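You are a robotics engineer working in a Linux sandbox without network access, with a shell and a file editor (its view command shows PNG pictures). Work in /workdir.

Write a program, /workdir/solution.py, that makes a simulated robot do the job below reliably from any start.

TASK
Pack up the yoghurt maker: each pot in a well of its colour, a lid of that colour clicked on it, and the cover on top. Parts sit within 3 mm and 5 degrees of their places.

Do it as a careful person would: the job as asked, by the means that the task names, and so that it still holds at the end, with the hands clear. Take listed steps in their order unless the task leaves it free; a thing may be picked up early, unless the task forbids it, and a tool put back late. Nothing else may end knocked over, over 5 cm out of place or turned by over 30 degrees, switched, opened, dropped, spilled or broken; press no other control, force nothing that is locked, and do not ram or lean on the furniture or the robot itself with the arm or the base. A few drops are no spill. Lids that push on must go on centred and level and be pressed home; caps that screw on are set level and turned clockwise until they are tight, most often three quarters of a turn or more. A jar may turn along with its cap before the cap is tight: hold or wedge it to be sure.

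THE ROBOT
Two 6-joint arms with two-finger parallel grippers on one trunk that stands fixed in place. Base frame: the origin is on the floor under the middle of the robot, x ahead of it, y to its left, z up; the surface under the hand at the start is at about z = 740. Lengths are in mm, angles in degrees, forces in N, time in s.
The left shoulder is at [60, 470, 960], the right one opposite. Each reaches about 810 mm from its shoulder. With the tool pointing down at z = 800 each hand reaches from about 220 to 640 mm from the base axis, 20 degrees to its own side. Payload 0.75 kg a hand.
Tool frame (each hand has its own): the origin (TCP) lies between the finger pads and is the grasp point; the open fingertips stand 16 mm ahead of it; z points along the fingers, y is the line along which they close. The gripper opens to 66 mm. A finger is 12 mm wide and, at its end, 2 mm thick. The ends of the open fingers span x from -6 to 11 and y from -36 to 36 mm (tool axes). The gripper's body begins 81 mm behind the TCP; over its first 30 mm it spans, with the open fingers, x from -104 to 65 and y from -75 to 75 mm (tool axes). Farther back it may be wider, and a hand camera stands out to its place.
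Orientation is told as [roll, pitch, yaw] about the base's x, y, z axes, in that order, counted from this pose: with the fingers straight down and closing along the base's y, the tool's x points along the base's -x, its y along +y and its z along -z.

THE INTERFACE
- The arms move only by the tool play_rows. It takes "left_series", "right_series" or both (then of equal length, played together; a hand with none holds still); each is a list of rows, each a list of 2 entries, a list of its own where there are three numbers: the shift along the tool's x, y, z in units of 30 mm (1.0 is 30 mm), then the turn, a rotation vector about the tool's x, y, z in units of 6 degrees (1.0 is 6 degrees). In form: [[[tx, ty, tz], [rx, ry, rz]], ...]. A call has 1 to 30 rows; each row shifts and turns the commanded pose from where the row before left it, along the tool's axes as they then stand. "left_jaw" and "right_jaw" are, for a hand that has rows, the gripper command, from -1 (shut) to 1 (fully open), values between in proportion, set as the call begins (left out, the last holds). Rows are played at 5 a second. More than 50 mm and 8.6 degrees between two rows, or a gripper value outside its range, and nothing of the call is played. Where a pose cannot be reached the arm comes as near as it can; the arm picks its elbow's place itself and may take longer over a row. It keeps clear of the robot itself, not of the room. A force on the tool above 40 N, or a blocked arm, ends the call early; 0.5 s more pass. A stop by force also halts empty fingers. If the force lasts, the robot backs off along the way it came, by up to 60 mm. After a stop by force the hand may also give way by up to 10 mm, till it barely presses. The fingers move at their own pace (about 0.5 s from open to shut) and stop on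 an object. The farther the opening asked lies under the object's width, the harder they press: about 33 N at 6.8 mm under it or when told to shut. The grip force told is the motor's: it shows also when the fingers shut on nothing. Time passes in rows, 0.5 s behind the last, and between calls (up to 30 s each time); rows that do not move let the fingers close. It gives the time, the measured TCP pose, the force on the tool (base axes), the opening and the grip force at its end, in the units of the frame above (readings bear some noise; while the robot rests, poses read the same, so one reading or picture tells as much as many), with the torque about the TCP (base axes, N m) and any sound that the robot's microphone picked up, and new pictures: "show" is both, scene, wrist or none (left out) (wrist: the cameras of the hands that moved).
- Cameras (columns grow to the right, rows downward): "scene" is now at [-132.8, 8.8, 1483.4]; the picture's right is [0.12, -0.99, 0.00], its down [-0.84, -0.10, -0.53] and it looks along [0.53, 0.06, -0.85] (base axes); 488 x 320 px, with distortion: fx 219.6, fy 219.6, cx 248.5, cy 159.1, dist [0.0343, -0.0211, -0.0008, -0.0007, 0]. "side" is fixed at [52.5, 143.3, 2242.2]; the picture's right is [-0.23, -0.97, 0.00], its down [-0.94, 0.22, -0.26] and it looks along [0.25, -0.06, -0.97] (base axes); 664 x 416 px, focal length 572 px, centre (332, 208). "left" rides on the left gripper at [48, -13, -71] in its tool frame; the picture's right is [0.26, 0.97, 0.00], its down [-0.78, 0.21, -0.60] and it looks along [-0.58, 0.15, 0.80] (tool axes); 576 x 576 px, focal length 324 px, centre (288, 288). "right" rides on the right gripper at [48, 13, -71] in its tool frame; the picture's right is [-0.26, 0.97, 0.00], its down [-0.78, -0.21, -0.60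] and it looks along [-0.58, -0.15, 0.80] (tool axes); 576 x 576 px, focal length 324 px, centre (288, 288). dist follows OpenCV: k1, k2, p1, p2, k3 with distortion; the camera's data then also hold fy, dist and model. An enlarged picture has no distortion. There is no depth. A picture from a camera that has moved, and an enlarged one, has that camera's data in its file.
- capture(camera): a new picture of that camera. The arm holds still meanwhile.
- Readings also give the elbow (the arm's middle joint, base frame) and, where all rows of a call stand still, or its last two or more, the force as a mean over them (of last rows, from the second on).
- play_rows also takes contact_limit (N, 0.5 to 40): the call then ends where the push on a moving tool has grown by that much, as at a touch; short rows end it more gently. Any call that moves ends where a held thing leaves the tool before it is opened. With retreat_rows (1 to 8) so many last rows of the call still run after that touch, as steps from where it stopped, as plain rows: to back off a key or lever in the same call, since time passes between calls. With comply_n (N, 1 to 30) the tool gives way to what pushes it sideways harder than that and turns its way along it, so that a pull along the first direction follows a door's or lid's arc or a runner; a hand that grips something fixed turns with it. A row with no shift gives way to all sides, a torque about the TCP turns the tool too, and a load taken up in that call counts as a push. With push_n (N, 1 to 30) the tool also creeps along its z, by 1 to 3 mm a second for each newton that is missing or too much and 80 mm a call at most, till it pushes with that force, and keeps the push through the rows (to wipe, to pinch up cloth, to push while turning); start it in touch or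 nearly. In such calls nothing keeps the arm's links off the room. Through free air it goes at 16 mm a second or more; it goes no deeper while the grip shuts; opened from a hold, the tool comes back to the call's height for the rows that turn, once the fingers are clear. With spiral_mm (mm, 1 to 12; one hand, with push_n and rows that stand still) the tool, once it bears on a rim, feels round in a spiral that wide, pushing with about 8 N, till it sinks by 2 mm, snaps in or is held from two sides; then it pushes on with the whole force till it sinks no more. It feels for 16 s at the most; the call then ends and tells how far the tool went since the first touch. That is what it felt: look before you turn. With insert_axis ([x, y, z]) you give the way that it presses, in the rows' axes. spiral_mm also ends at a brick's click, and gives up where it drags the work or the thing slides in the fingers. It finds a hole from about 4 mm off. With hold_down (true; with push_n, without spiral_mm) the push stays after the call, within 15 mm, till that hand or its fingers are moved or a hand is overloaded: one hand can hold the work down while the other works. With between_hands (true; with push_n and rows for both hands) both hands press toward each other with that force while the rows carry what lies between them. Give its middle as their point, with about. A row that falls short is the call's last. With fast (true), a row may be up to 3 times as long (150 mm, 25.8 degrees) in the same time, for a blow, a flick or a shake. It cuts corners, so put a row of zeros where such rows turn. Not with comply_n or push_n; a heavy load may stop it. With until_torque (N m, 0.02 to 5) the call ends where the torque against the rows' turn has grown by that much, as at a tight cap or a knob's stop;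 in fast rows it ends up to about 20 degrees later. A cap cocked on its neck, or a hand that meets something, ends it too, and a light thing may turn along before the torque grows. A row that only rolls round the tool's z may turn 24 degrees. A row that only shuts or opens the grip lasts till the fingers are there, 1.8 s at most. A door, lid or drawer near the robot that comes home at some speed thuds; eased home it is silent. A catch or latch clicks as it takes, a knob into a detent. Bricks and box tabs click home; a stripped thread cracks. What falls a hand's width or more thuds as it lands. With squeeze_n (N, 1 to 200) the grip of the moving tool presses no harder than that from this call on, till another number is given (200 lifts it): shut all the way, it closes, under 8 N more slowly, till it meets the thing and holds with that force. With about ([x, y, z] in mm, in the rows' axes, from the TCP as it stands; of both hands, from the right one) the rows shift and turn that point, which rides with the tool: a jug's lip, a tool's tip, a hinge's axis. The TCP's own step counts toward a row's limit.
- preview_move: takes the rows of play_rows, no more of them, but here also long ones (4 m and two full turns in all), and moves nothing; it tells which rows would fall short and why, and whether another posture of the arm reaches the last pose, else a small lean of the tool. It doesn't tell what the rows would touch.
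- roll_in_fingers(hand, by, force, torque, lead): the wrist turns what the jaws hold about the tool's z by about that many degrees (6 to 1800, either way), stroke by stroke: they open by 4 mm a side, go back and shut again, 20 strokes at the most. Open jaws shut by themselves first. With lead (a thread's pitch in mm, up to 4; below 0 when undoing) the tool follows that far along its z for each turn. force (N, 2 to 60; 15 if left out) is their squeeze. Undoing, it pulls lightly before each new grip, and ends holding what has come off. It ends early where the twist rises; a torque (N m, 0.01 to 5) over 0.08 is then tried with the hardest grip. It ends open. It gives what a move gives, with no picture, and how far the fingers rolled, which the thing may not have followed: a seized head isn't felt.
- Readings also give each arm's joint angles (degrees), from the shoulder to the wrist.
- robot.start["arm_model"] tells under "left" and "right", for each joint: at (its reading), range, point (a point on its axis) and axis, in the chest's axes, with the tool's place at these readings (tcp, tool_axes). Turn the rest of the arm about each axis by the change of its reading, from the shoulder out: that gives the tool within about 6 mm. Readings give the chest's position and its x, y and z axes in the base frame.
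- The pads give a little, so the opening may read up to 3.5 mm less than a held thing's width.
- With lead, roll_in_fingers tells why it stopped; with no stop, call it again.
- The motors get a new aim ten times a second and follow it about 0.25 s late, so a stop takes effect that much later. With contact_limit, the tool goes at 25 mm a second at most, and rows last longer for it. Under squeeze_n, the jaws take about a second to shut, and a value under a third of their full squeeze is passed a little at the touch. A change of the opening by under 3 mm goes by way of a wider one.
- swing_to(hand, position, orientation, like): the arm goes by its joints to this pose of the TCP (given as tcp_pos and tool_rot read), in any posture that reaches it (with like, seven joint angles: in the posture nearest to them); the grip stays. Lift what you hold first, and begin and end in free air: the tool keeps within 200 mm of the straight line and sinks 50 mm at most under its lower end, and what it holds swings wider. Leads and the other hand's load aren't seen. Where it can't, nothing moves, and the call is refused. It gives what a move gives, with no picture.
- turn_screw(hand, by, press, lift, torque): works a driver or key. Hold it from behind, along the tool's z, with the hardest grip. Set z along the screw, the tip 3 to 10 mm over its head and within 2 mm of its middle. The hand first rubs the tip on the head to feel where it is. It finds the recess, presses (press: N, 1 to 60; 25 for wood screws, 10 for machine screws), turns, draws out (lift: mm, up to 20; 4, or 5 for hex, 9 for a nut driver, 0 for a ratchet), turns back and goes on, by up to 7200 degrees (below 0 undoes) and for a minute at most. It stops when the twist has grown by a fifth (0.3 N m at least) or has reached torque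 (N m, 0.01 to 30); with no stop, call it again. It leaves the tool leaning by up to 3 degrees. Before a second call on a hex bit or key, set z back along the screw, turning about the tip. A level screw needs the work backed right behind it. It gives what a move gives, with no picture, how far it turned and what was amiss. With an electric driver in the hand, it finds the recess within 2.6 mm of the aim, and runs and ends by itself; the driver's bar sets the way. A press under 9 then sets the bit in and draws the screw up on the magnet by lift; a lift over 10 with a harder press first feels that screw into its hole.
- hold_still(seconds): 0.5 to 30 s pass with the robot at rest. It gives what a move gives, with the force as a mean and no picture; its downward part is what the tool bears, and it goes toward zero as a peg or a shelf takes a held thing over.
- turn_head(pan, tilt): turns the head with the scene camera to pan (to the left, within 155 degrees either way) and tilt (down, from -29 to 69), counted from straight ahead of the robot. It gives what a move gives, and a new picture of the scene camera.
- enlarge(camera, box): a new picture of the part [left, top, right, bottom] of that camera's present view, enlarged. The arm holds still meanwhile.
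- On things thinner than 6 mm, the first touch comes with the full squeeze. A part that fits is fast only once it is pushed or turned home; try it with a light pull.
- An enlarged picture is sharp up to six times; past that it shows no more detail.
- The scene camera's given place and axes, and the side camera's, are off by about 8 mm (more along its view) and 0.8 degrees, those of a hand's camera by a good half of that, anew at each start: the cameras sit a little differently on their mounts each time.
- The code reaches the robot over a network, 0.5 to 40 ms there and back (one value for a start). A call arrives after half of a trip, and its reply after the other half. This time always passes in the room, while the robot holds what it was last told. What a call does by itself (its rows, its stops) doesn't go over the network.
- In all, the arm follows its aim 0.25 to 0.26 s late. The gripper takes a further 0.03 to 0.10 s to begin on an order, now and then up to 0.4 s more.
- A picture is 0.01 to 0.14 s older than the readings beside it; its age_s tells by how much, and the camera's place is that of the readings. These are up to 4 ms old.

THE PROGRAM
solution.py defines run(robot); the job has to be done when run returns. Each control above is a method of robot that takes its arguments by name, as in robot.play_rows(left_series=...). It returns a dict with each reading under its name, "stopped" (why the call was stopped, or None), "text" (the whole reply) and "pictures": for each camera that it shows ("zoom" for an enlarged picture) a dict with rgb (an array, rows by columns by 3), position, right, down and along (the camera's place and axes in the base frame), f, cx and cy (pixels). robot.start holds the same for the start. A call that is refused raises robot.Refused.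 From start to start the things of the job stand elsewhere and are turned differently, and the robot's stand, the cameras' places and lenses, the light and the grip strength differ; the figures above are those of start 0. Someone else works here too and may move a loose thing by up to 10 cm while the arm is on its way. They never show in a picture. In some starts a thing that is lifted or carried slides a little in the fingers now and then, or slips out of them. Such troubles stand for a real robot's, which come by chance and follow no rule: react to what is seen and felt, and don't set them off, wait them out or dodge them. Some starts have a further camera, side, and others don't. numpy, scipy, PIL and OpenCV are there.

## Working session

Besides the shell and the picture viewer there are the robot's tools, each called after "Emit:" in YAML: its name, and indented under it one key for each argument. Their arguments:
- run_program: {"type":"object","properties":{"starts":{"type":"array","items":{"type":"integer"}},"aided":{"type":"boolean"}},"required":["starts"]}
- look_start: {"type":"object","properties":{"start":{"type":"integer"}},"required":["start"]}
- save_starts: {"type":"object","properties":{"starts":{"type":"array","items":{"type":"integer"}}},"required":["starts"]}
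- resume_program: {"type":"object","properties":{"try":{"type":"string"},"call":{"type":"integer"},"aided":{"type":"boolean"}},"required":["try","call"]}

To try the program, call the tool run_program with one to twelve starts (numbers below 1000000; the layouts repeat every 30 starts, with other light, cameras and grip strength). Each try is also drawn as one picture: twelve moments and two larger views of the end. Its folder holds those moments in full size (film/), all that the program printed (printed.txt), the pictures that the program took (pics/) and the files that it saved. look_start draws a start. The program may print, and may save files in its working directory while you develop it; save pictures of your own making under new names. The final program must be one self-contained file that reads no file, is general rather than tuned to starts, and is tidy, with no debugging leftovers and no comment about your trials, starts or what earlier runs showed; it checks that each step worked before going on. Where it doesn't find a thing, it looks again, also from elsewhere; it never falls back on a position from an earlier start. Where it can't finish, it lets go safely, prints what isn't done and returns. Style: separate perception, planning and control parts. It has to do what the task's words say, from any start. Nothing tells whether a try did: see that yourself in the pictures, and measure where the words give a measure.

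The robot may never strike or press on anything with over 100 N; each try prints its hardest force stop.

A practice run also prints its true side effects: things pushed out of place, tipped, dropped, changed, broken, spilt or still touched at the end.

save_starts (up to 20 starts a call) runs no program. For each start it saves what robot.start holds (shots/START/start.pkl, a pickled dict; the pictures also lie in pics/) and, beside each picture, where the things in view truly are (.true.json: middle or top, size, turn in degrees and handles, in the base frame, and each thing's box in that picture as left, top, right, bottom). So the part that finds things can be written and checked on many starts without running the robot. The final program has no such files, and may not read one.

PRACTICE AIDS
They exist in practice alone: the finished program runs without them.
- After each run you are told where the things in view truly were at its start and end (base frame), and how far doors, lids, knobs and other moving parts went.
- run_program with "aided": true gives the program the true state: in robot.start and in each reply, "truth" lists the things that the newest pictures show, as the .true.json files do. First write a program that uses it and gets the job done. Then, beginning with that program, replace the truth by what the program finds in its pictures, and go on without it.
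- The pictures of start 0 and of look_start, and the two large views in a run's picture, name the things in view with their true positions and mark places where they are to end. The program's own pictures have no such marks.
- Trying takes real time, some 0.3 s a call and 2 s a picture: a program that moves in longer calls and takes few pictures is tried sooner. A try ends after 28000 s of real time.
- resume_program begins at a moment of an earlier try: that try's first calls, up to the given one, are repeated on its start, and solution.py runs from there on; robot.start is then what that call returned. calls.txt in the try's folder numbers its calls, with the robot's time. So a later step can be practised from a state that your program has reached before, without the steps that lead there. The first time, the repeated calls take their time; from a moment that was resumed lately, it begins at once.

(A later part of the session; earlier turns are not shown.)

View /workdir/views/a.png

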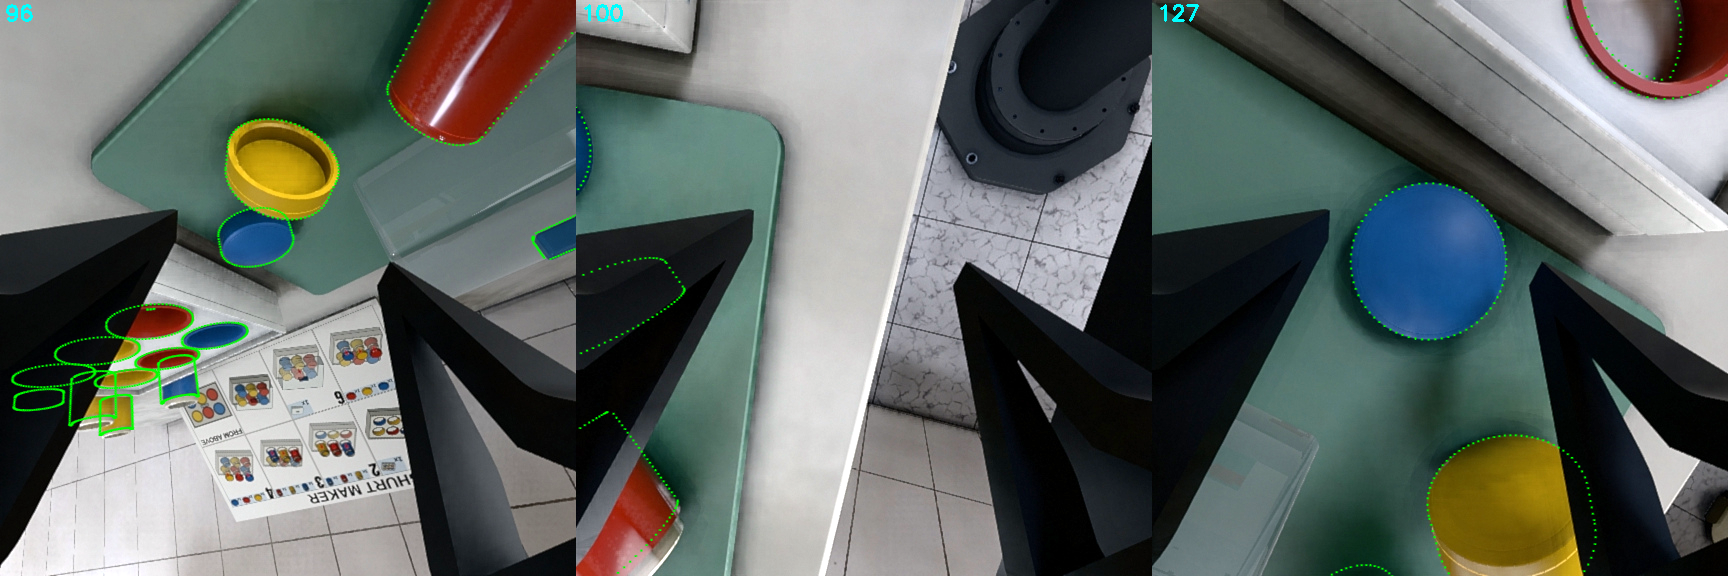

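```bash
cd /workdir && ls && wc -l src/* && cat src/a_geometry* src/b_shapes*
```

```text
B
L
S
build.py
env.sh
exp1.py
exp10.py
exp2.py
exp3.py
exp4.py
exp5.py
exp6.py
exp7.py
exp8.py
exp9.py
full.py
pics
runs
sc1.py
shots
solution.py
src
src_v1
start0
tools
views
   166 src/a_geometry.py
   221 src/b_shapes.py
   268 src/c_percep.py
   434 src/c_world.py
   299 src/d_plan.py
   181 src/e_control.py
   162 src/f_watch.py
   175 src/g_handle.py
    88 src/h_job.py
     5 src/i_run.txt
    41 src/z_dev.py
  2040 total
"""Packs up the yoghurt maker: pots into wells of their colour, lids clicked on, cover on top.

Parts: geometry, perception, calibration, planning, control, and the job that ties them together.
Lengths are in mm. Poses are 4x4 matrices. Joint angles and planning angles are in degrees.
"""
from collections import namedtuple
from dataclasses import dataclass
from itertools import islice

import cv2
import numpy as np
from scipy.ndimage import gaussian_filter1d
from scipy.optimize import least_squares, lsq_linear
from scipy.sparse import csr_matrix
from scipy.sparse.csgraph import dijkstra
from scipy.spatial import ConvexHull, KDTree
from scipy.spatial.transform import Rotation

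# ======================================================================================
# Geometry
# ======================================================================================

UP = np.array([0.0, 0.0, 1.0])
FINGERS_DOWN = np.diag([-1.0, 1.0, -1.0])


def rot(axis, degrees):
    """Rotation matrix, or a stack of them, about axis 0, 1 or 2."""
    angle = np.radians(np.asarray(degrees, float))
    i, j = (axis + 1) % 3, (axis + 2) % 3
    matrix = np.zeros(angle.shape + (3, 3))
    matrix[..., axis, axis] = 1
    matrix[..., i, i] = matrix[..., j, j] = np.cos(angle)
    matrix[..., j, i] = np.sin(angle)
    matrix[..., i, j] = -np.sin(angle)
    return matrix


def frame(rotation=np.eye(3), position=(0, 0, 0)):
    rotation, position = np.asarray(rotation, float), np.asarray(position, float)
    pose = np.zeros(np.broadcast_shapes(rotation.shape[:-2], position.shape[:-1]) + (4, 4))
    pose[..., :3, :3] = rotation
    pose[..., :3, 3] = position
    pose[..., 3, 3] = 1
    return pose


def inverse(pose):
    return np.linalg.inv(pose)


def apply(pose, points):
    """Points (n x 3) carried by a pose or by a stack of poses."""
    points = np.asarray(points, float)
    shift = pose[..., :3, 3] if points.ndim == 1 else pose[..., None, :3, 3]
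    return points @ np.swapaxes(pose[..., :3, :3], -1, -2) + shift


def shifted(pose, shift):
    return frame(pose[..., :3, :3], pose[..., :3, 3] + shift)


def swung(pose, rotation, point):
    """The pose turned about one of its own points."""
    return pose @ frame(rotation, point - rotation @ point)


def twist_to_pose(twist):
    """A twist is a rotation vector in degrees followed by a shift."""
    return frame(cv2.Rodrigues(np.radians(twist[:3]))[0], twist[3:])


def pose_to_twist(pose):
    return np.r_[Rotation.from_matrix(pose[:3, :3]).as_rotvec(degrees=True), pose[:3, 3]]


def norm(vectors):
    return np.linalg.norm(vectors, axis=-1)


def unit(vectors):
    return vectors / (norm(vectors)[..., None] + 1e-12)


def angle_between(a, b):
    return float(np.degrees(np.arccos(np.clip(unit(a) @ unit(b), -1, 1))))


def turn_onto(a, b):
    """The least rotation that takes direction a to direction b."""
    return cv2.Rodrigues(unit(np.cross(a, b)) * np.radians(angle_between(a, b)))[0]


def heading_of(vector):
    return np.degrees(np.arctan2(vector[..., 1], vector[..., 0]))


def grid(*axes):
    return np.stack(np.meshgrid(*axes, indexing="ij"), axis=-1).reshape(-1, len(axes)).astype(float)


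def spokes(count):
    angle = np.linspace(0, 2 * np.pi, count, endpoint=False)
    return np.c_[np.cos(angle), np.sin(angle), np.zeros(count)]


def outline(points):
    """The sides of the points' convex outline on the table, each as its outward normal and offset."""
    return ConvexHull(points[:, :2]).equations


def beyond(sides, points):
    """How far each point lies outside an outline; negative inside."""
    return (points[..., :2] @ sides[:, :2].T + sides[:, 2]).max(-1)


def resampled(path, stations, at):
    """A path given at stations, read off at other values."""
    return np.stack([np.interp(at, stations, column) for column in np.transpose(path)], axis=-1)


class Kinematics:
    """Closed-form kinematics of one arm, with its dimensions taken from the robot's own model."""

    def __init__(self, start, side):
        model = start["arm_model"][side]
        point = np.array(model["point"])
        upper_arm = point[3] - point[1]
        self.sign = np.sign(model["axis"][0][2])
        self.shoulder = point[1] + np.round(start["chest position"])
        self.upper = norm(upper_arm)
        self.fore = norm(point[5] - point[3])
        self.hand = norm(model["tcp"] - point[5])
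        ahead = upper_arm @ rot(2, self.sign * model["at"][0])[:, 0]
        self.crank = np.degrees(np.arctan2(ahead, upper_arm[2])) - model["at"][1]
        self.limits = np.delete(np.array(model["range"]), 2, axis=0)

    def forward(self, q):
        q = np.moveaxis(np.asarray(q, float), -1, 0)
        waist = rot(2, self.sign * q[0])
        forearm = waist @ rot(1, q[1] + q[2])
        tool = forearm @ rot(2, self.sign * q[3]) @ rot(1, q[4]) @ rot(2, self.sign * q[5])
        elbow = self.shoulder + (waist @ rot(1, q[1] + self.crank))[..., 2] * self.upper
        return frame(tool, elbow + forearm[..., 2] * self.fore + tool[..., 2] * self.hand)

    def wrist(self, pose):
        """The wrist's centre, counted from the shoulder."""
        return pose[..., :3, 3] - pose[..., :3, 2] * self.hand - self.shoulder

    def inverse(self, pose):
        wrist = self.wrist(pose)
        cosine = (norm(wrist) ** 2 - self.upper ** 2 - self.fore ** 2) / (2 * self.upper * self.fore)
        bend = np.arccos(np.clip(cosine, -1, 1))
        lean = (np.arctan2(norm(wrist[..., :2]), wrist[..., 2])
                - np.arctan2(self.fore * np.sin(bend), self.upper + self.fore * np.cos(bend)))
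        waist, lean, bend = heading_of(wrist), np.degrees(lean), np.degrees(bend)
        rest = np.swapaxes(rot(2, waist) @ rot(1, lean + bend), -1, -2) @ pose[..., :3, :3]
        return np.stack([self.sign * waist, lean - self.crank, bend + self.crank,
                         self.sign * heading_of(rest[..., 2]),
                         np.degrees(np.arccos(np.clip(rest[..., 2, 2], -1, 1))),
                         self.sign * heading_of(rest[..., 2, :] * [-1, 1, 1])], axis=-1)

    def bearing(self, point):
        return heading_of(np.asarray(point)[..., :2] - self.shoulder[:2])


# ======================================================================================
# Shapes. Each part's frame stands in the middle of its underside, z up.
# ======================================================================================

COLOURS = ("red", "yellow", "blue")
RED, YELLOW, BLUE, WHITE, DARK = range(5)
TABLE_Z = 740.0

POT_RADIUS, POT_HEIGHT, POT_SHOULDER = 27.0, 69.0, 60.0
NECK_RADIUS, MOUTH_RADIUS, NECK_CHAMFER = 24.2, 20.5, 1.2
LID_RADIUS, LID_HEIGHT, LID_ROUNDING = 28.5, 14.5, 0.8
LID_SEAT_Z = 60.5
BASE_SIZE = np.array([244.0, 186.0, 54.0])
DECK_Z, RING_Z, WELL_FLOOR_Z, SLEEVE_Z = 45.7, 47.3, 21.5, 20.0
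RING_RADIUS, WELL_RADIUS = 33.0, 28.45
WELLS = np.array([[70.0, 39, 0], [0, 39, 0], [-70, 39, 0], [70, -39, 0], [0, -39, 0], [-70, -39, 0]])
WELL_COLOURS = (YELLOW, RED, BLUE, BLUE, YELLOW, RED)
COVER_SIZE = np.array([234.0, 176.0, 64.2])
HANDLE_SIZE, HANDLE_ROUNDING = np.array([49.7, 13.8, 19.8]), 2.9
GRAZING = 0.15  # a face that is turned less than this toward the eye shows no colour of its own
BOARD_SIZE = np.array([290.0, 290.0, 8.0])
OPEN_GAP, FINGERTIP_Z = 66.0, 16.08
GRIP_POINT = np.array([2.5, 0, 8])  # the middle of the pads, in the tool frame


class Cylinder(namedtuple("Cylinder", "radius bottom top")):
    def distance(self, points):
        return distance_outside(np.stack([norm(points[..., :2]) - self.radius,
                                          np.maximum(self.bottom - points[..., 2], points[..., 2] - self.top)], -1))

    def hides(self, points, eye, margin):
        ray = points - eye
        rise = np.where(abs(ray[:, 2]) < 1e-6, 1e-6, ray[:, 2])
        enter, leave = np.sort([(self.bottom - margin - eye[2]) / rise, (self.top + margin - eye[2]) / rise], axis=0)
        enter, leave = np.maximum(enter, 0), np.minimum(leave, 1)
        nearest = np.clip(-(ray[:, :2] @ eye[:2]) / ((ray[:, :2] ** 2).sum(1) + 1e-9), enter, leave)
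        return (enter < leave) & (norm(eye[:2] + ray[:, :2] * nearest[:, None]) < self.radius + margin)

    def edge_points(self):
        return np.vstack([spokes(16) * self.radius + z * UP for z in (self.bottom, self.top)])


class Box(namedtuple("Box", "low high")):
    @classmethod
    def standing(cls, size, z=0.0):
        return cls(size * [-0.5, -0.5, 0] + z * UP, size * [0.5, 0.5, 1] + z * UP)

    def distance(self, points):
        return distance_outside(np.maximum(self.low - points, points - self.high))

    def hides(self, points, eye, margin):
        ray = points - eye
        ray = np.where(abs(ray) < 1e-6, 1e-6, ray)
        enter, leave = np.sort([(self.low - margin - eye) / ray, (self.high + margin - eye) / ray], axis=0)
        return np.maximum(enter.max(1), 0) < np.minimum(leave.min(1), 1)

    def edge_points(self):
        points = grid(*np.linspace(self.low, self.high, 9).T)
        return points[((points == self.low) | (points == self.high)).sum(1) > 1]


def distance_outside(excess):
    return norm(np.maximum(excess, 0)) + np.minimum(excess.max(-1), 0)


def finger_section(gap, back):
    """Lowest and highest corner of a finger's cross-section, this far back from its tip."""
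    taper = min(back, 60)
    return (np.array([-1.3 - 0.343 * taper, gap / 2, FINGERTIP_Z - back]),
            np.array([7.9 + 0.171 * taper, gap / 2 + 2.8 + 0.522 * taper, FINGERTIP_Z - back]))


def hand_points(gap):
    """Points on the fingers, the gripper's body and its camera, in the tool frame."""
    sections = (finger_section(gap, back) for back in (0, 6, 12, 19, 27, 38, 55, 75))
    finger = np.vstack([grid(np.linspace(low[0], high[0], 3), [low[1], high[1]], [low[2]]) for low, high in sections])
    body = [grid(np.linspace(-30, 30, 3), np.linspace(-75, 75, 6), [-81]),
            grid([-104, -70, 65], [-32, 0, 32], [-81, -115]), grid([40, 62], [-25, 0, 25], [-66]),
            grid([-45, 45], [-40, 0, 40], [-150, -200])]
    return np.vstack([finger, finger * [1, -1, 1], *body])


def finger_boxes(gap):
    boxes = []
    for front, back in ((0, 12), (12, 27), (27, 50), (50, 95)):
        low, high = finger_section(gap, back)
        high[2] = FINGERTIP_Z - front
        boxes += [Box(low, high), Box(np.array([low[0], -high[1], low[2]]), np.array([high[0], -low[1], high[2]]))]
    return boxes


# Points on edges between one of a part's colours and something else: where each lies, the way the
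# edge runs, the way that leads out of the colour, the colour, and how far the edge is trusted.
Marks = namedtuple("Marks", "point along out colour trust")


def join(many):
    return Marks(*(np.concatenate(field) for field in zip(*many)))


def choose(marks, which):
    return Marks(*(field[which] for field in marks))


def reverse(marks):
    return marks._replace(out=-marks.out)


def line_marks(points, along, out, colour):
    ones = np.ones((len(points), 1))
    return Marks(points, ones * along, ones * out, np.full(len(points), colour), ones[:, 0])


def circle_marks(radius, z, colour, count=72):
    radial = spokes(count)
    return line_marks(radial * radius + z * UP, np.cross(UP, radial), radial, colour)


def outline_marks(profile, eye, colour):
    """Outline of a convex turned solid; the profile lists (radius, z) from the bottom up."""
    profile = np.array(profile, float)
    step = np.diff(profile, axis=0)
    normals = np.vstack([[0, -1], unit(step[:, ::-1] * [1, -1]), [0, 1]])
    found = []
    for k, (radius, z) in enumerate(profile):
        ring = circle_marks(radius, z, colour)
        below, above = (ring.out * n[0] + n[1] * UP for n in normals[k:k + 2])
        sight = eye - ring.point
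        on_outline = ((below * sight).sum(1) > 0) != ((above * sight).sum(1) > 0)
        found.append(choose(ring._replace(out=below + above), on_outline))
        if k < len(step) and step[k, 0] == 0 and norm(eye[:2]) > radius:
            heights = np.arange(z + 1, z + step[k, 1], 2.5)[:, None]
            for side in (-1, 1):
                out = rot(2, heading_of(eye) + side * np.degrees(np.arccos(radius / norm(eye[:2]))))[:, 0]
                found.append(line_marks(out * radius + heights * UP, UP, out, colour))
    return join(found)


def radius_at(z, eye, points):
    """How far from the axis the lines of sight through these points cross the height z."""
    drop = points[:, 2:] - eye[2]
    return norm((eye + (points - eye) * (z - eye[2]) / np.where(abs(drop) < 1e-6, 1e-6, drop))[:, :2])


def hole_marks(radius, bottom, top, eye, colour):
    """Outline of what shows through a round hole."""
    rims = [(circle_marks(radius, z, colour), other) for z, other in ((top, bottom), (bottom, top))]
    return join([choose(rim, radius_at(other, eye, rim.point) < radius - 0.3) for rim, other in rims])


def pot_marks(eye, colour):
    """The glossy wall mirrors its surroundings near its outline, so the neck's edges count for more."""
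    body = outline_marks([(POT_RADIUS - 1.5, 0), (POT_RADIUS, 1.5), (POT_RADIUS, POT_SHOULDER)], eye, colour)
    body = choose(body, ~Cylinder(NECK_RADIUS, POT_SHOULDER + 1, POT_HEIGHT - 1).hides(body.point, eye, 1))
    neck = outline_marks([(NECK_RADIUS, POT_SHOULDER), (NECK_RADIUS, POT_HEIGHT - NECK_CHAMFER),
                          (NECK_RADIUS - NECK_CHAMFER, POT_HEIGHT)], eye, colour)
    neck = choose(neck, (radius_at(POT_SHOULDER, eye, neck.point) < POT_RADIUS - 1) & (eye[2] > POT_HEIGHT))
    mouth = hole_marks(MOUTH_RADIUS, POT_SHOULDER, POT_HEIGHT, eye, WHITE)
    mouth = choose(mouth, unit(eye - mouth.point)[:, 2] > 0.2)
    wall_trust = 0.03 if len(mouth.point) > 20 else 0.3
    body = body._replace(trust=np.where(body.point[:, 2] < POT_SHOULDER, wall_trust, 1.0))
    return join([body, reverse(neck), reverse(mouth)])


def lid_marks(eye, colour):
    arc = np.radians([0, 30, 60, 90])
    corner = np.c_[LID_RADIUS - LID_ROUNDING * (1 - np.cos(arc)), LID_HEIGHT - LID_ROUNDING * (1 - np.sin(arc))]
    return outline_marks([(LID_RADIUS, 0), *corner], eye, colour)


def base_marks(eye, _):
    found = []
    for well, colour in zip(WELLS, WELL_COLOURS):
        ring = join([outline_marks([(RING_RADIUS, DECK_Z), (RING_RADIUS, RING_Z)], eye - well, colour),
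                     reverse(hole_marks(WELL_RADIUS, SLEEVE_Z, RING_Z, eye - well, colour))])
        found.append(ring._replace(point=ring.point + well))
    return join(found)


def cover_marks(eye, colour):
    """Outline of the cover's handle, a box with rounded edges, less the faces that only mirror their surroundings."""
    middle = (COVER_SIZE[2] + HANDLE_SIZE[2] / 2) * UP
    half, axes, found = HANDLE_SIZE / 2 - HANDLE_ROUNDING, np.eye(3), []
    for k in range(3):
        run = np.linspace(-half[k], half[k], int(half[k]) + 6)[:, None] * axes[k]
        for a, b in ((s * axes[k - 1], t * axes[k - 2]) for s in (-1, 1) for t in (-1, 1)):
            core = middle + (a + b) * half
            hidden, shown = sorted((a, b), key=lambda face: unit(eye - middle) @ face)
            least, most = (unit(eye - middle - face * HANDLE_SIZE / 2) @ face for face in (hidden, shown))
            if least < GRAZING < most:
                out = unit(np.cross(axes[k], eye - core))
                out = out * np.sign(out @ hidden)
                marks = line_marks(core + run + out * HANDLE_ROUNDING, axes[k], out, colour)
                found.append(marks._replace(trust=marks.trust * np.clip(min(most - GRAZING, GRAZING - least) / 0.2, 0.1, 1)))
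    return join(found)


def finger_marks(_, colour):
    """The outline of the open fingers as the hand's camera sees it, in the tool frame."""
    half, back, found = OPEN_GAP / 2, np.linspace(2, 32, 30)[:, None], []
    for mirror in ([1, 1, 1], [1, -1, 1]):
        for start, along, run, out in (([7.91, half + 2.8], [0.171, 0.522, -1], back, [0, 1, 1]),
                                       ([-1.26, half - 0.22], [-0.343, 0.09, -1], back, [-1, -1, 0]),
                                       ([0.5, half], [1, 0, 0], back[::2] / 6, [0, -1, 1])):
            points = np.r_[start, FINGERTIP_Z] + run * along
            found.append(line_marks(points * mirror, np.multiply(along, mirror), np.multiply(out, mirror), colour))
    return join(found)


Shape = namedtuple("Shape", "marks height solids")
SHAPES = {
    "pot": Shape(pot_marks, POT_HEIGHT,
                 [Cylinder(POT_RADIUS, 0, POT_SHOULDER), Cylinder(NECK_RADIUS, POT_SHOULDER, POT_HEIGHT)]),
    "lid": Shape(lid_marks, LID_HEIGHT, [Cylinder(LID_RADIUS, 0, LID_HEIGHT)]),
    "base": Shape(base_marks, RING_Z, [Box.standing(BASE_SIZE)]),
    "cover": Shape(cover_marks, COVER_SIZE[2] + HANDLE_SIZE[2],
                   [Box.standing(COVER_SIZE), Box.standing(HANDLE_SIZE, COVER_SIZE[2])]),
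    "fingers": Shape(finger_marks, 0, []),
}
```

```bash
cd /workdir && cat src/c_percep*
```

```text
# ======================================================================================
# Perception: pictures, and parts fitted to their edges
# ======================================================================================

HUES = np.array([[0.62, -0.21], [0.48, 0.115], [-0.52, 0.02]])
WORK_AREA = np.array([[210.0, -700], [820, 1000]])
OVERHEAD_MM = 1.25


class Sighting(namedtuple("Sighting", "pose weight shown support")):
    """A fitted pose, its weight matrix, the share of the edges open to view, and the share of these found."""

    @property
    def merit(self):
        return self.support * self.shown ** 0.3


def sample(image, pixels):
    flat = pixels.reshape(-1, pixels.shape[-2], 2).astype(np.float32)
    values = cv2.remap(image, flat, None, cv2.INTER_LINEAR, borderMode=cv2.BORDER_REPLICATE)
    return values.reshape(pixels.shape[:-1] + image.shape[2:])


def chroma(rgb, floor):
    total = rgb.sum(-1) + floor
    return (rgb[..., 0] - rgb[..., 2]) / total, (rgb[..., 1] - (rgb[..., 0] + rgb[..., 2]) / 2) / total


def falling(lines):
    return (lines[:, 4:-12] - lines[:, 12:-4] + lines[:, 6:-10] - lines[:, 10:-6]) / 2


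def told_pose(picture):
    axes = np.array([picture["right"], picture["down"], picture["along"]]).T
    return frame(Rotation.from_matrix(axes).as_matrix(), picture["position"])


class Lens:
    """A pinhole camera at a pose."""

    def __init__(self, picture, pose):
        self.pose, self.focal = pose, picture["f"]
        self.centre = np.array([picture["cx"], picture["cy"]]) - 0.5
        self.size = np.array(picture["rgb"].shape[1::-1])

    @property
    def eye(self):
        return self.pose[:3, 3]

    @property
    def matrix(self):
        """Takes directions in the world to homogeneous pixels."""
        return np.c_[np.eye(3, 2) * self.focal, np.r_[self.centre, 1]] @ self.pose[:3, :3].T

    def project(self, points):
        """Pixels of points given in the camera's frame."""
        return points[..., :2] / np.maximum(points[..., 2:], 1e-3) * self.focal + self.centre

    def pixels(self, points):
        return self.project(apply(inverse(self.pose), points))

    def at_height(self, pixels, z):
        ray = np.insert((pixels - self.centre) / self.focal, 2, 1, axis=-1) @ self.pose[:3, :3].T
        return self.eye + ray * (z - self.eye[2]) / np.minimum(ray[..., 2:], -1e-3)

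    def holds(self, pixels, margin=4):
        return ((pixels > margin) & (pixels < self.size - 1 - margin)).all(-1)

    def normals(self, pose, marks):
        """Pixels of the marks of a part at this pose in the camera's frame, and the way out of each edge."""
        pixels = self.project(apply(pose, marks.point))
        along, out = (self.project(apply(pose, marks.point + 0.1 * way)) - pixels for way in (marks.along, marks.out))
        normal = unit(along[:, ::-1] * [1, -1])
        return pixels, normal * np.sign((normal * out).sum(1))[:, None]


class View(Lens):
    """A white-balanced picture with a map of how strongly each colour shows."""

    def __init__(self, picture, pose):
        super().__init__(picture, pose)
        rgb = picture["rgb"].astype(np.float32)
        self.image = rgb / self._white(rgb)
        smooth = cv2.GaussianBlur(self.image, (0, 0), 0.7)
        warm, green = chroma(smooth, 0.12)
        self.maps = []
        for hue in HUES:
            way = unit(hue).astype(np.float32)
            along, across = warm * way[0] + green * way[1], abs(green * way[0] - warm * way[1])
            strength = np.clip((along / float(norm(hue)) - 0.15) / 0.5, 0, 1)
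            self.maps.append(strength * np.clip((0.3 * along + 0.02 - across) / 0.04, 0, 1))
        palest, brightest = smooth.min(2), smooth.max(2)
        self.maps.append(np.log(palest + 0.04) / 1.8)
        self.maps.append(np.clip((0.45 - brightest) / 0.3, 0, 1))
        self.green = (green > 0.05) & (abs(warm) < 0.15) & (brightest > 0.2)

    @staticmethod
    def _white(rgb):
        pixels = rgb[::3, ::3].reshape(-1, 3)
        warm, green = chroma(pixels, 1)
        grey = pixels[(abs(warm - 0.03) < 0.2) & (abs(green) < 0.035) & (pixels.sum(1) > 90)]
        if len(grey) < 0.01 * len(pixels):
            return np.float32(np.percentile(pixels, 95) + 1)
        return np.median(grey[grey.sum(1) >= np.median(grey.sum(1))], axis=0)

    def edges(self, kind, pixels, normals, colours, reach):
        """Seeks along each normal where its colour ends; gives the places and which were found.

        Gloss washes colours out, so it also counts where something paler begins, or where glare ends.
        """
        steps = np.arange(-reach - 4, reach + 4.01, 0.5)
        lines = pixels[:, None] + normals[:, None] * steps[:, None]
        level = np.zeros(lines.shape[:2], np.float32)
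        for colour in np.unique(colours):
            level[colours == colour] = sample(self.maps[colour], lines[colours == colour])
        fall = falling(level)
        if kind in ("pot", "lid"):
            paling = -falling(sample(self.maps[WHITE], lines)) * (colours != WHITE)[:, None]
            fall = np.maximum(fall, 0.45 * np.tanh(paling / 0.1))
        if kind in ("lid", "cover"):
            dimming = falling(sample(self.image, lines)).max(2) * (sample(self.maps[DARK], lines[:, 14:-2]) < 0.5)
            fall = np.maximum(fall, 0.45 * np.tanh(dimming / 0.3))
        best = np.argmax(fall * np.exp(-0.5 * (steps[8:-8] / (1.2 * reach)) ** 2), axis=1)
        offset, span = steps[8:-8][best], np.arange(-2.5, 2.51, 0.5)
        for _ in range(2):
            rgb = sample(self.image, pixels[:, None] + normals[:, None] * (offset[:, None] + span)[..., None])
            inside, outside = rgb[:, :2].mean(1, keepdims=True), rgb[:, -2:].mean(1, keepdims=True)
            contrast = inside - outside
            share = np.clip(((rgb - outside) * contrast).sum(2) / ((contrast ** 2).sum(2) + 1e-6), 0, 1)
            offset = offset + np.clip((share[:, 1:] + share[:, :-1]).sum(1) / 4 - 2.5, -1.5, 1.5)
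        found = pixels + normals * offset[:, None]
        return found, (fall[np.arange(len(best)), best] > 0.33) & self.holds(found)


def overhead(pictures, pose):
    """Joins pictures taken from one pose into a view of the work area that looks straight down."""
    eye = pose[:3, 3]
    width, height = (np.ptp(WORK_AREA, axis=0)[::-1] / OVERHEAD_MM + 120).astype(int)
    centre = np.array([width, height]) / 2 - (eye[:2] - WORK_AREA.mean(0))[::-1] / OVERHEAD_MM
    total = np.full((height, width, 4), 1e-6, np.float32)
    joined = {"rgb": total, "f": (eye[2] - TABLE_Z) / OVERHEAD_MM, "cx": centre[0], "cy": centre[1]}
    down = Lens(joined, frame([[0, -1, 0], [-1, 0, 0], [0, 0, -1]], eye))
    for picture in pictures:
        lens = Lens(picture, pose @ inverse(told_pose(pictures[0])) @ told_pose(picture))
        across, along = (np.clip(np.minimum(np.arange(n), np.arange(n)[::-1]), 0, 20) for n in lens.size)
        weighted = np.float32(np.insert(picture["rgb"], 3, 1, axis=2) * np.minimum.outer(along, across)[..., None])
        total += cv2.warpPerspective(weighted, down.matrix @ inverse(lens.matrix), (width, height))
    return View({**joined, "rgb": total[..., :3] / (total[..., 3:] + 1e-3)}, down.pose)


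def marks_in_view(lens, kind, colour, pose, hidden):
    """The marks that a camera can see of a part at this pose in its frame, and the trust in all of them."""
    marks = SHAPES[kind].marks(inverse(pose)[:3, 3], colour)
    points = apply(pose, marks.point)
    shows = lens.holds(lens.project(points)) & (points[:, 2] > 20)
    if hidden and shows.any():
        shows &= ~hidden(apply(lens.pose, points), lens.eye)
    return choose(marks, shows), marks.trust.sum()


def fit(view, kind, colour, guess, spread, reach, hidden=None):
    """Fits a part's edges to a view, from a guessed pose in the world.

    spread is the guess's uncertainty as a twist about the part's top, reach how far to seek (mm),
    and hidden(points, eye) tells which points of the world other things hide.
    """
    height = SHAPES[kind].height
    start = pose = inverse(view.pose) @ guess
    about_top = np.eye(6)
    about_top[3, 1], about_top[4, 0] = np.radians([height, -height])
    prior = about_top.T @ np.diag(1 / np.asarray(spread, float) ** 2) @ about_top
    scale = view.focal / max(apply(pose, height * UP)[2], 40)
    reach, last = max(reach * scale, 4), False
    while not last:
        last, reach = reach <= 3, max(round(reach), 3)
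        marks, whole = marks_in_view(view, kind, colour, pose, hidden)
        if len(marks.point) < 12:
            return Sighting(guess, None, 0, 0)
        pixels, normals = view.normals(pose, marks)
        edges, found = view.edges(kind, pixels, normals, marks.colour, reach)
        beside = np.where(found[:, None], edges, pixels) + np.where(marks.colour == WHITE, -2, 4)[:, None] * normals
        clear = sample(view.maps[DARK], beside) < 0.85
        shown = marks.trust[clear].sum()
        points, trust, edges, normals = (field[found & clear] for field in (marks.point, marks.trust, edges, normals))
        if len(points) < 12:
            return Sighting(guess, None, shown / whole, 0)
        noise = np.hypot(0.3, 0.1 * scale) * np.sqrt(max(1, len(points) / 25))
        for _ in range(5):
            seen = apply(pose, points)
            miss = ((view.project(seen) - edges) * normals).sum(1)
            slope = np.c_[normals, -(normals * seen[:, :2]).sum(1) / seen[:, 2]] * view.focal / seen[:, 2:]
            slope = slope @ pose[:3, :3]
            jacobian = np.c_[np.radians(np.cross(points, slope)), slope]
            share = trust / (1 + (miss / (reach / 4)) ** 2) ** 2 / (noise * reach / 3) ** 2
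            weight = jacobian.T @ (jacobian * share[:, None])
            pull = jacobian.T @ (miss * share) + prior @ pose_to_twist(inverse(start) @ pose)
            pose = pose @ twist_to_pose(-np.linalg.solve(weight + prior, pull))
        reach *= 0.62
    matched = trust[abs(miss) < max(1.0, 0.5 * scale)].sum()
    if colour in (RED, YELLOW, BLUE):
        within = pixels + np.linspace(0.1, 0.9, 5)[:, None, None] * (pixels.mean(0) - pixels)
        matched *= min(sample(view.maps[colour], within).mean() / 0.2, 1)
    return Sighting(view.pose @ pose, weight, shown / whole, matched / shown)


def match(view, kind, colour, guess, reach, hidden=None):
    """Slides a guessed pose across the line of sight, by up to reach; gives the best score and its pose."""
    pose = inverse(view.pose) @ guess
    depth = apply(pose, SHAPES[kind].height * UP)[2]
    marks, _ = marks_in_view(view, kind, colour, pose, hidden)
    if depth < 30 or len(marks.point) < 12:
        return 0, guess
    marks = choose(marks, slice(None, None, 1 + len(marks.point) // 120))
    pixels, normals = view.normals(pose, marks)
    scale, trust = view.focal / depth, np.maximum(marks.trust, 0.5)
    band = max(1.5, 1.3 * scale)
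    steps = np.arange(-reach * scale, reach * scale + band / 2, band * 0.7)
    shifts = grid(steps, steps)[:, None]
    score = -0.03 * (norm(shifts[:, 0]) / (reach * scale)) ** 2
    for colour in np.unique(marks.colour):
        some = marks.colour == colour
        places = shifts + pixels[some]
        inside, outside = (sample(view.maps[colour], places + way * band * normals[some]) for way in (-1, 1))
        score += (np.clip(inside - outside, -1, 1) * view.holds(places, 0)) @ trust[some] / (trust.sum() + 10)
    return score.max(), shifted(guess, view.pose[:3, :3] @ np.r_[shifts[score.argmax(), 0] / scale, 0])


def align(view, kind, colour, guess, reach, hidden=None):
    return match(view, kind, colour, guess, reach, hidden)[1]


def shortlist(view, kind, colour, guesses, reach, count, hidden=None):
    """The guesses that match best, aligned."""
    matches = [match(view, kind, colour, guess, reach, hidden) for guess in guesses]
    return [pose for _, pose in sorted(matches, key=lambda found: -found[0])[:count]]


def find_base(view, hidden=None):
    """Searches an overhead view for the pattern of coloured rings."""
    step, z = 3.0, TABLE_Z + RING_Z
    xs, ys = (np.arange(low, high, step) for low, high in WORK_AREA.T)
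    pixels = view.pixels(grid(xs, ys, [z])).reshape(len(xs), len(ys), 2)
    radius = norm(grid(range(-14, 15), range(-14, 15))).reshape(29, 29) * step
    ring, around = abs(radius - 30) < 3.5, abs(radius - 38.5) < 3
    kernel = (ring / ring.sum() - around / around.sum()).astype(np.float32)
    rings = [np.pad(cv2.filter2D(sample(tint, pixels), -1, kernel), 30) for tint in view.maps[:3]]
    best = (0, 0, 0)
    for yaw in range(0, 360, 3):
        starts = np.round(WELLS @ rot(2, yaw).T / step).astype(int) + 30
        score = sum(rings[colour][i:i + len(xs), j:j + len(ys)] for (i, j, _), colour in zip(starts, WELL_COLOURS))
        best = max(best, (score.max(), score.argmax(), yaw))
    guess = frame(rot(2, best[2]), [xs[best[1] // len(ys)], ys[best[1] % len(ys)], TABLE_Z])
    return fit(view, "base", None, guess, [0.5, 0.5, 5, 8, 8, 3], 6, hidden)


def find_boards(view):
    """The green boards in an overhead view, each as a pose and a box."""
    mask = cv2.morphologyEx(view.green.astype(np.uint8), cv2.MORPH_OPEN, np.ones((5, 5)))
    mask = cv2.morphologyEx(mask, cv2.MORPH_CLOSE, np.ones((21, 21)))
    boards = []
    for outline in cv2.findContours(mask, cv2.RETR_EXTERNAL, cv2.CHAIN_APPROX_SIMPLE)[0]:
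        if cv2.contourArea(outline) * OVERHEAD_MM ** 2 > 0.15 * BOARD_SIZE[:2].prod():
            points = view.at_height(outline[:, 0], TABLE_Z + BOARD_SIZE[2])
            middle, size, yaw = cv2.minAreaRect(points[:, :2].astype(np.float32))
            boards.append((frame(rot(2, yaw), [*middle, TABLE_Z]), Box.standing(np.r_[size, BOARD_SIZE[2]])))
    return boards
```

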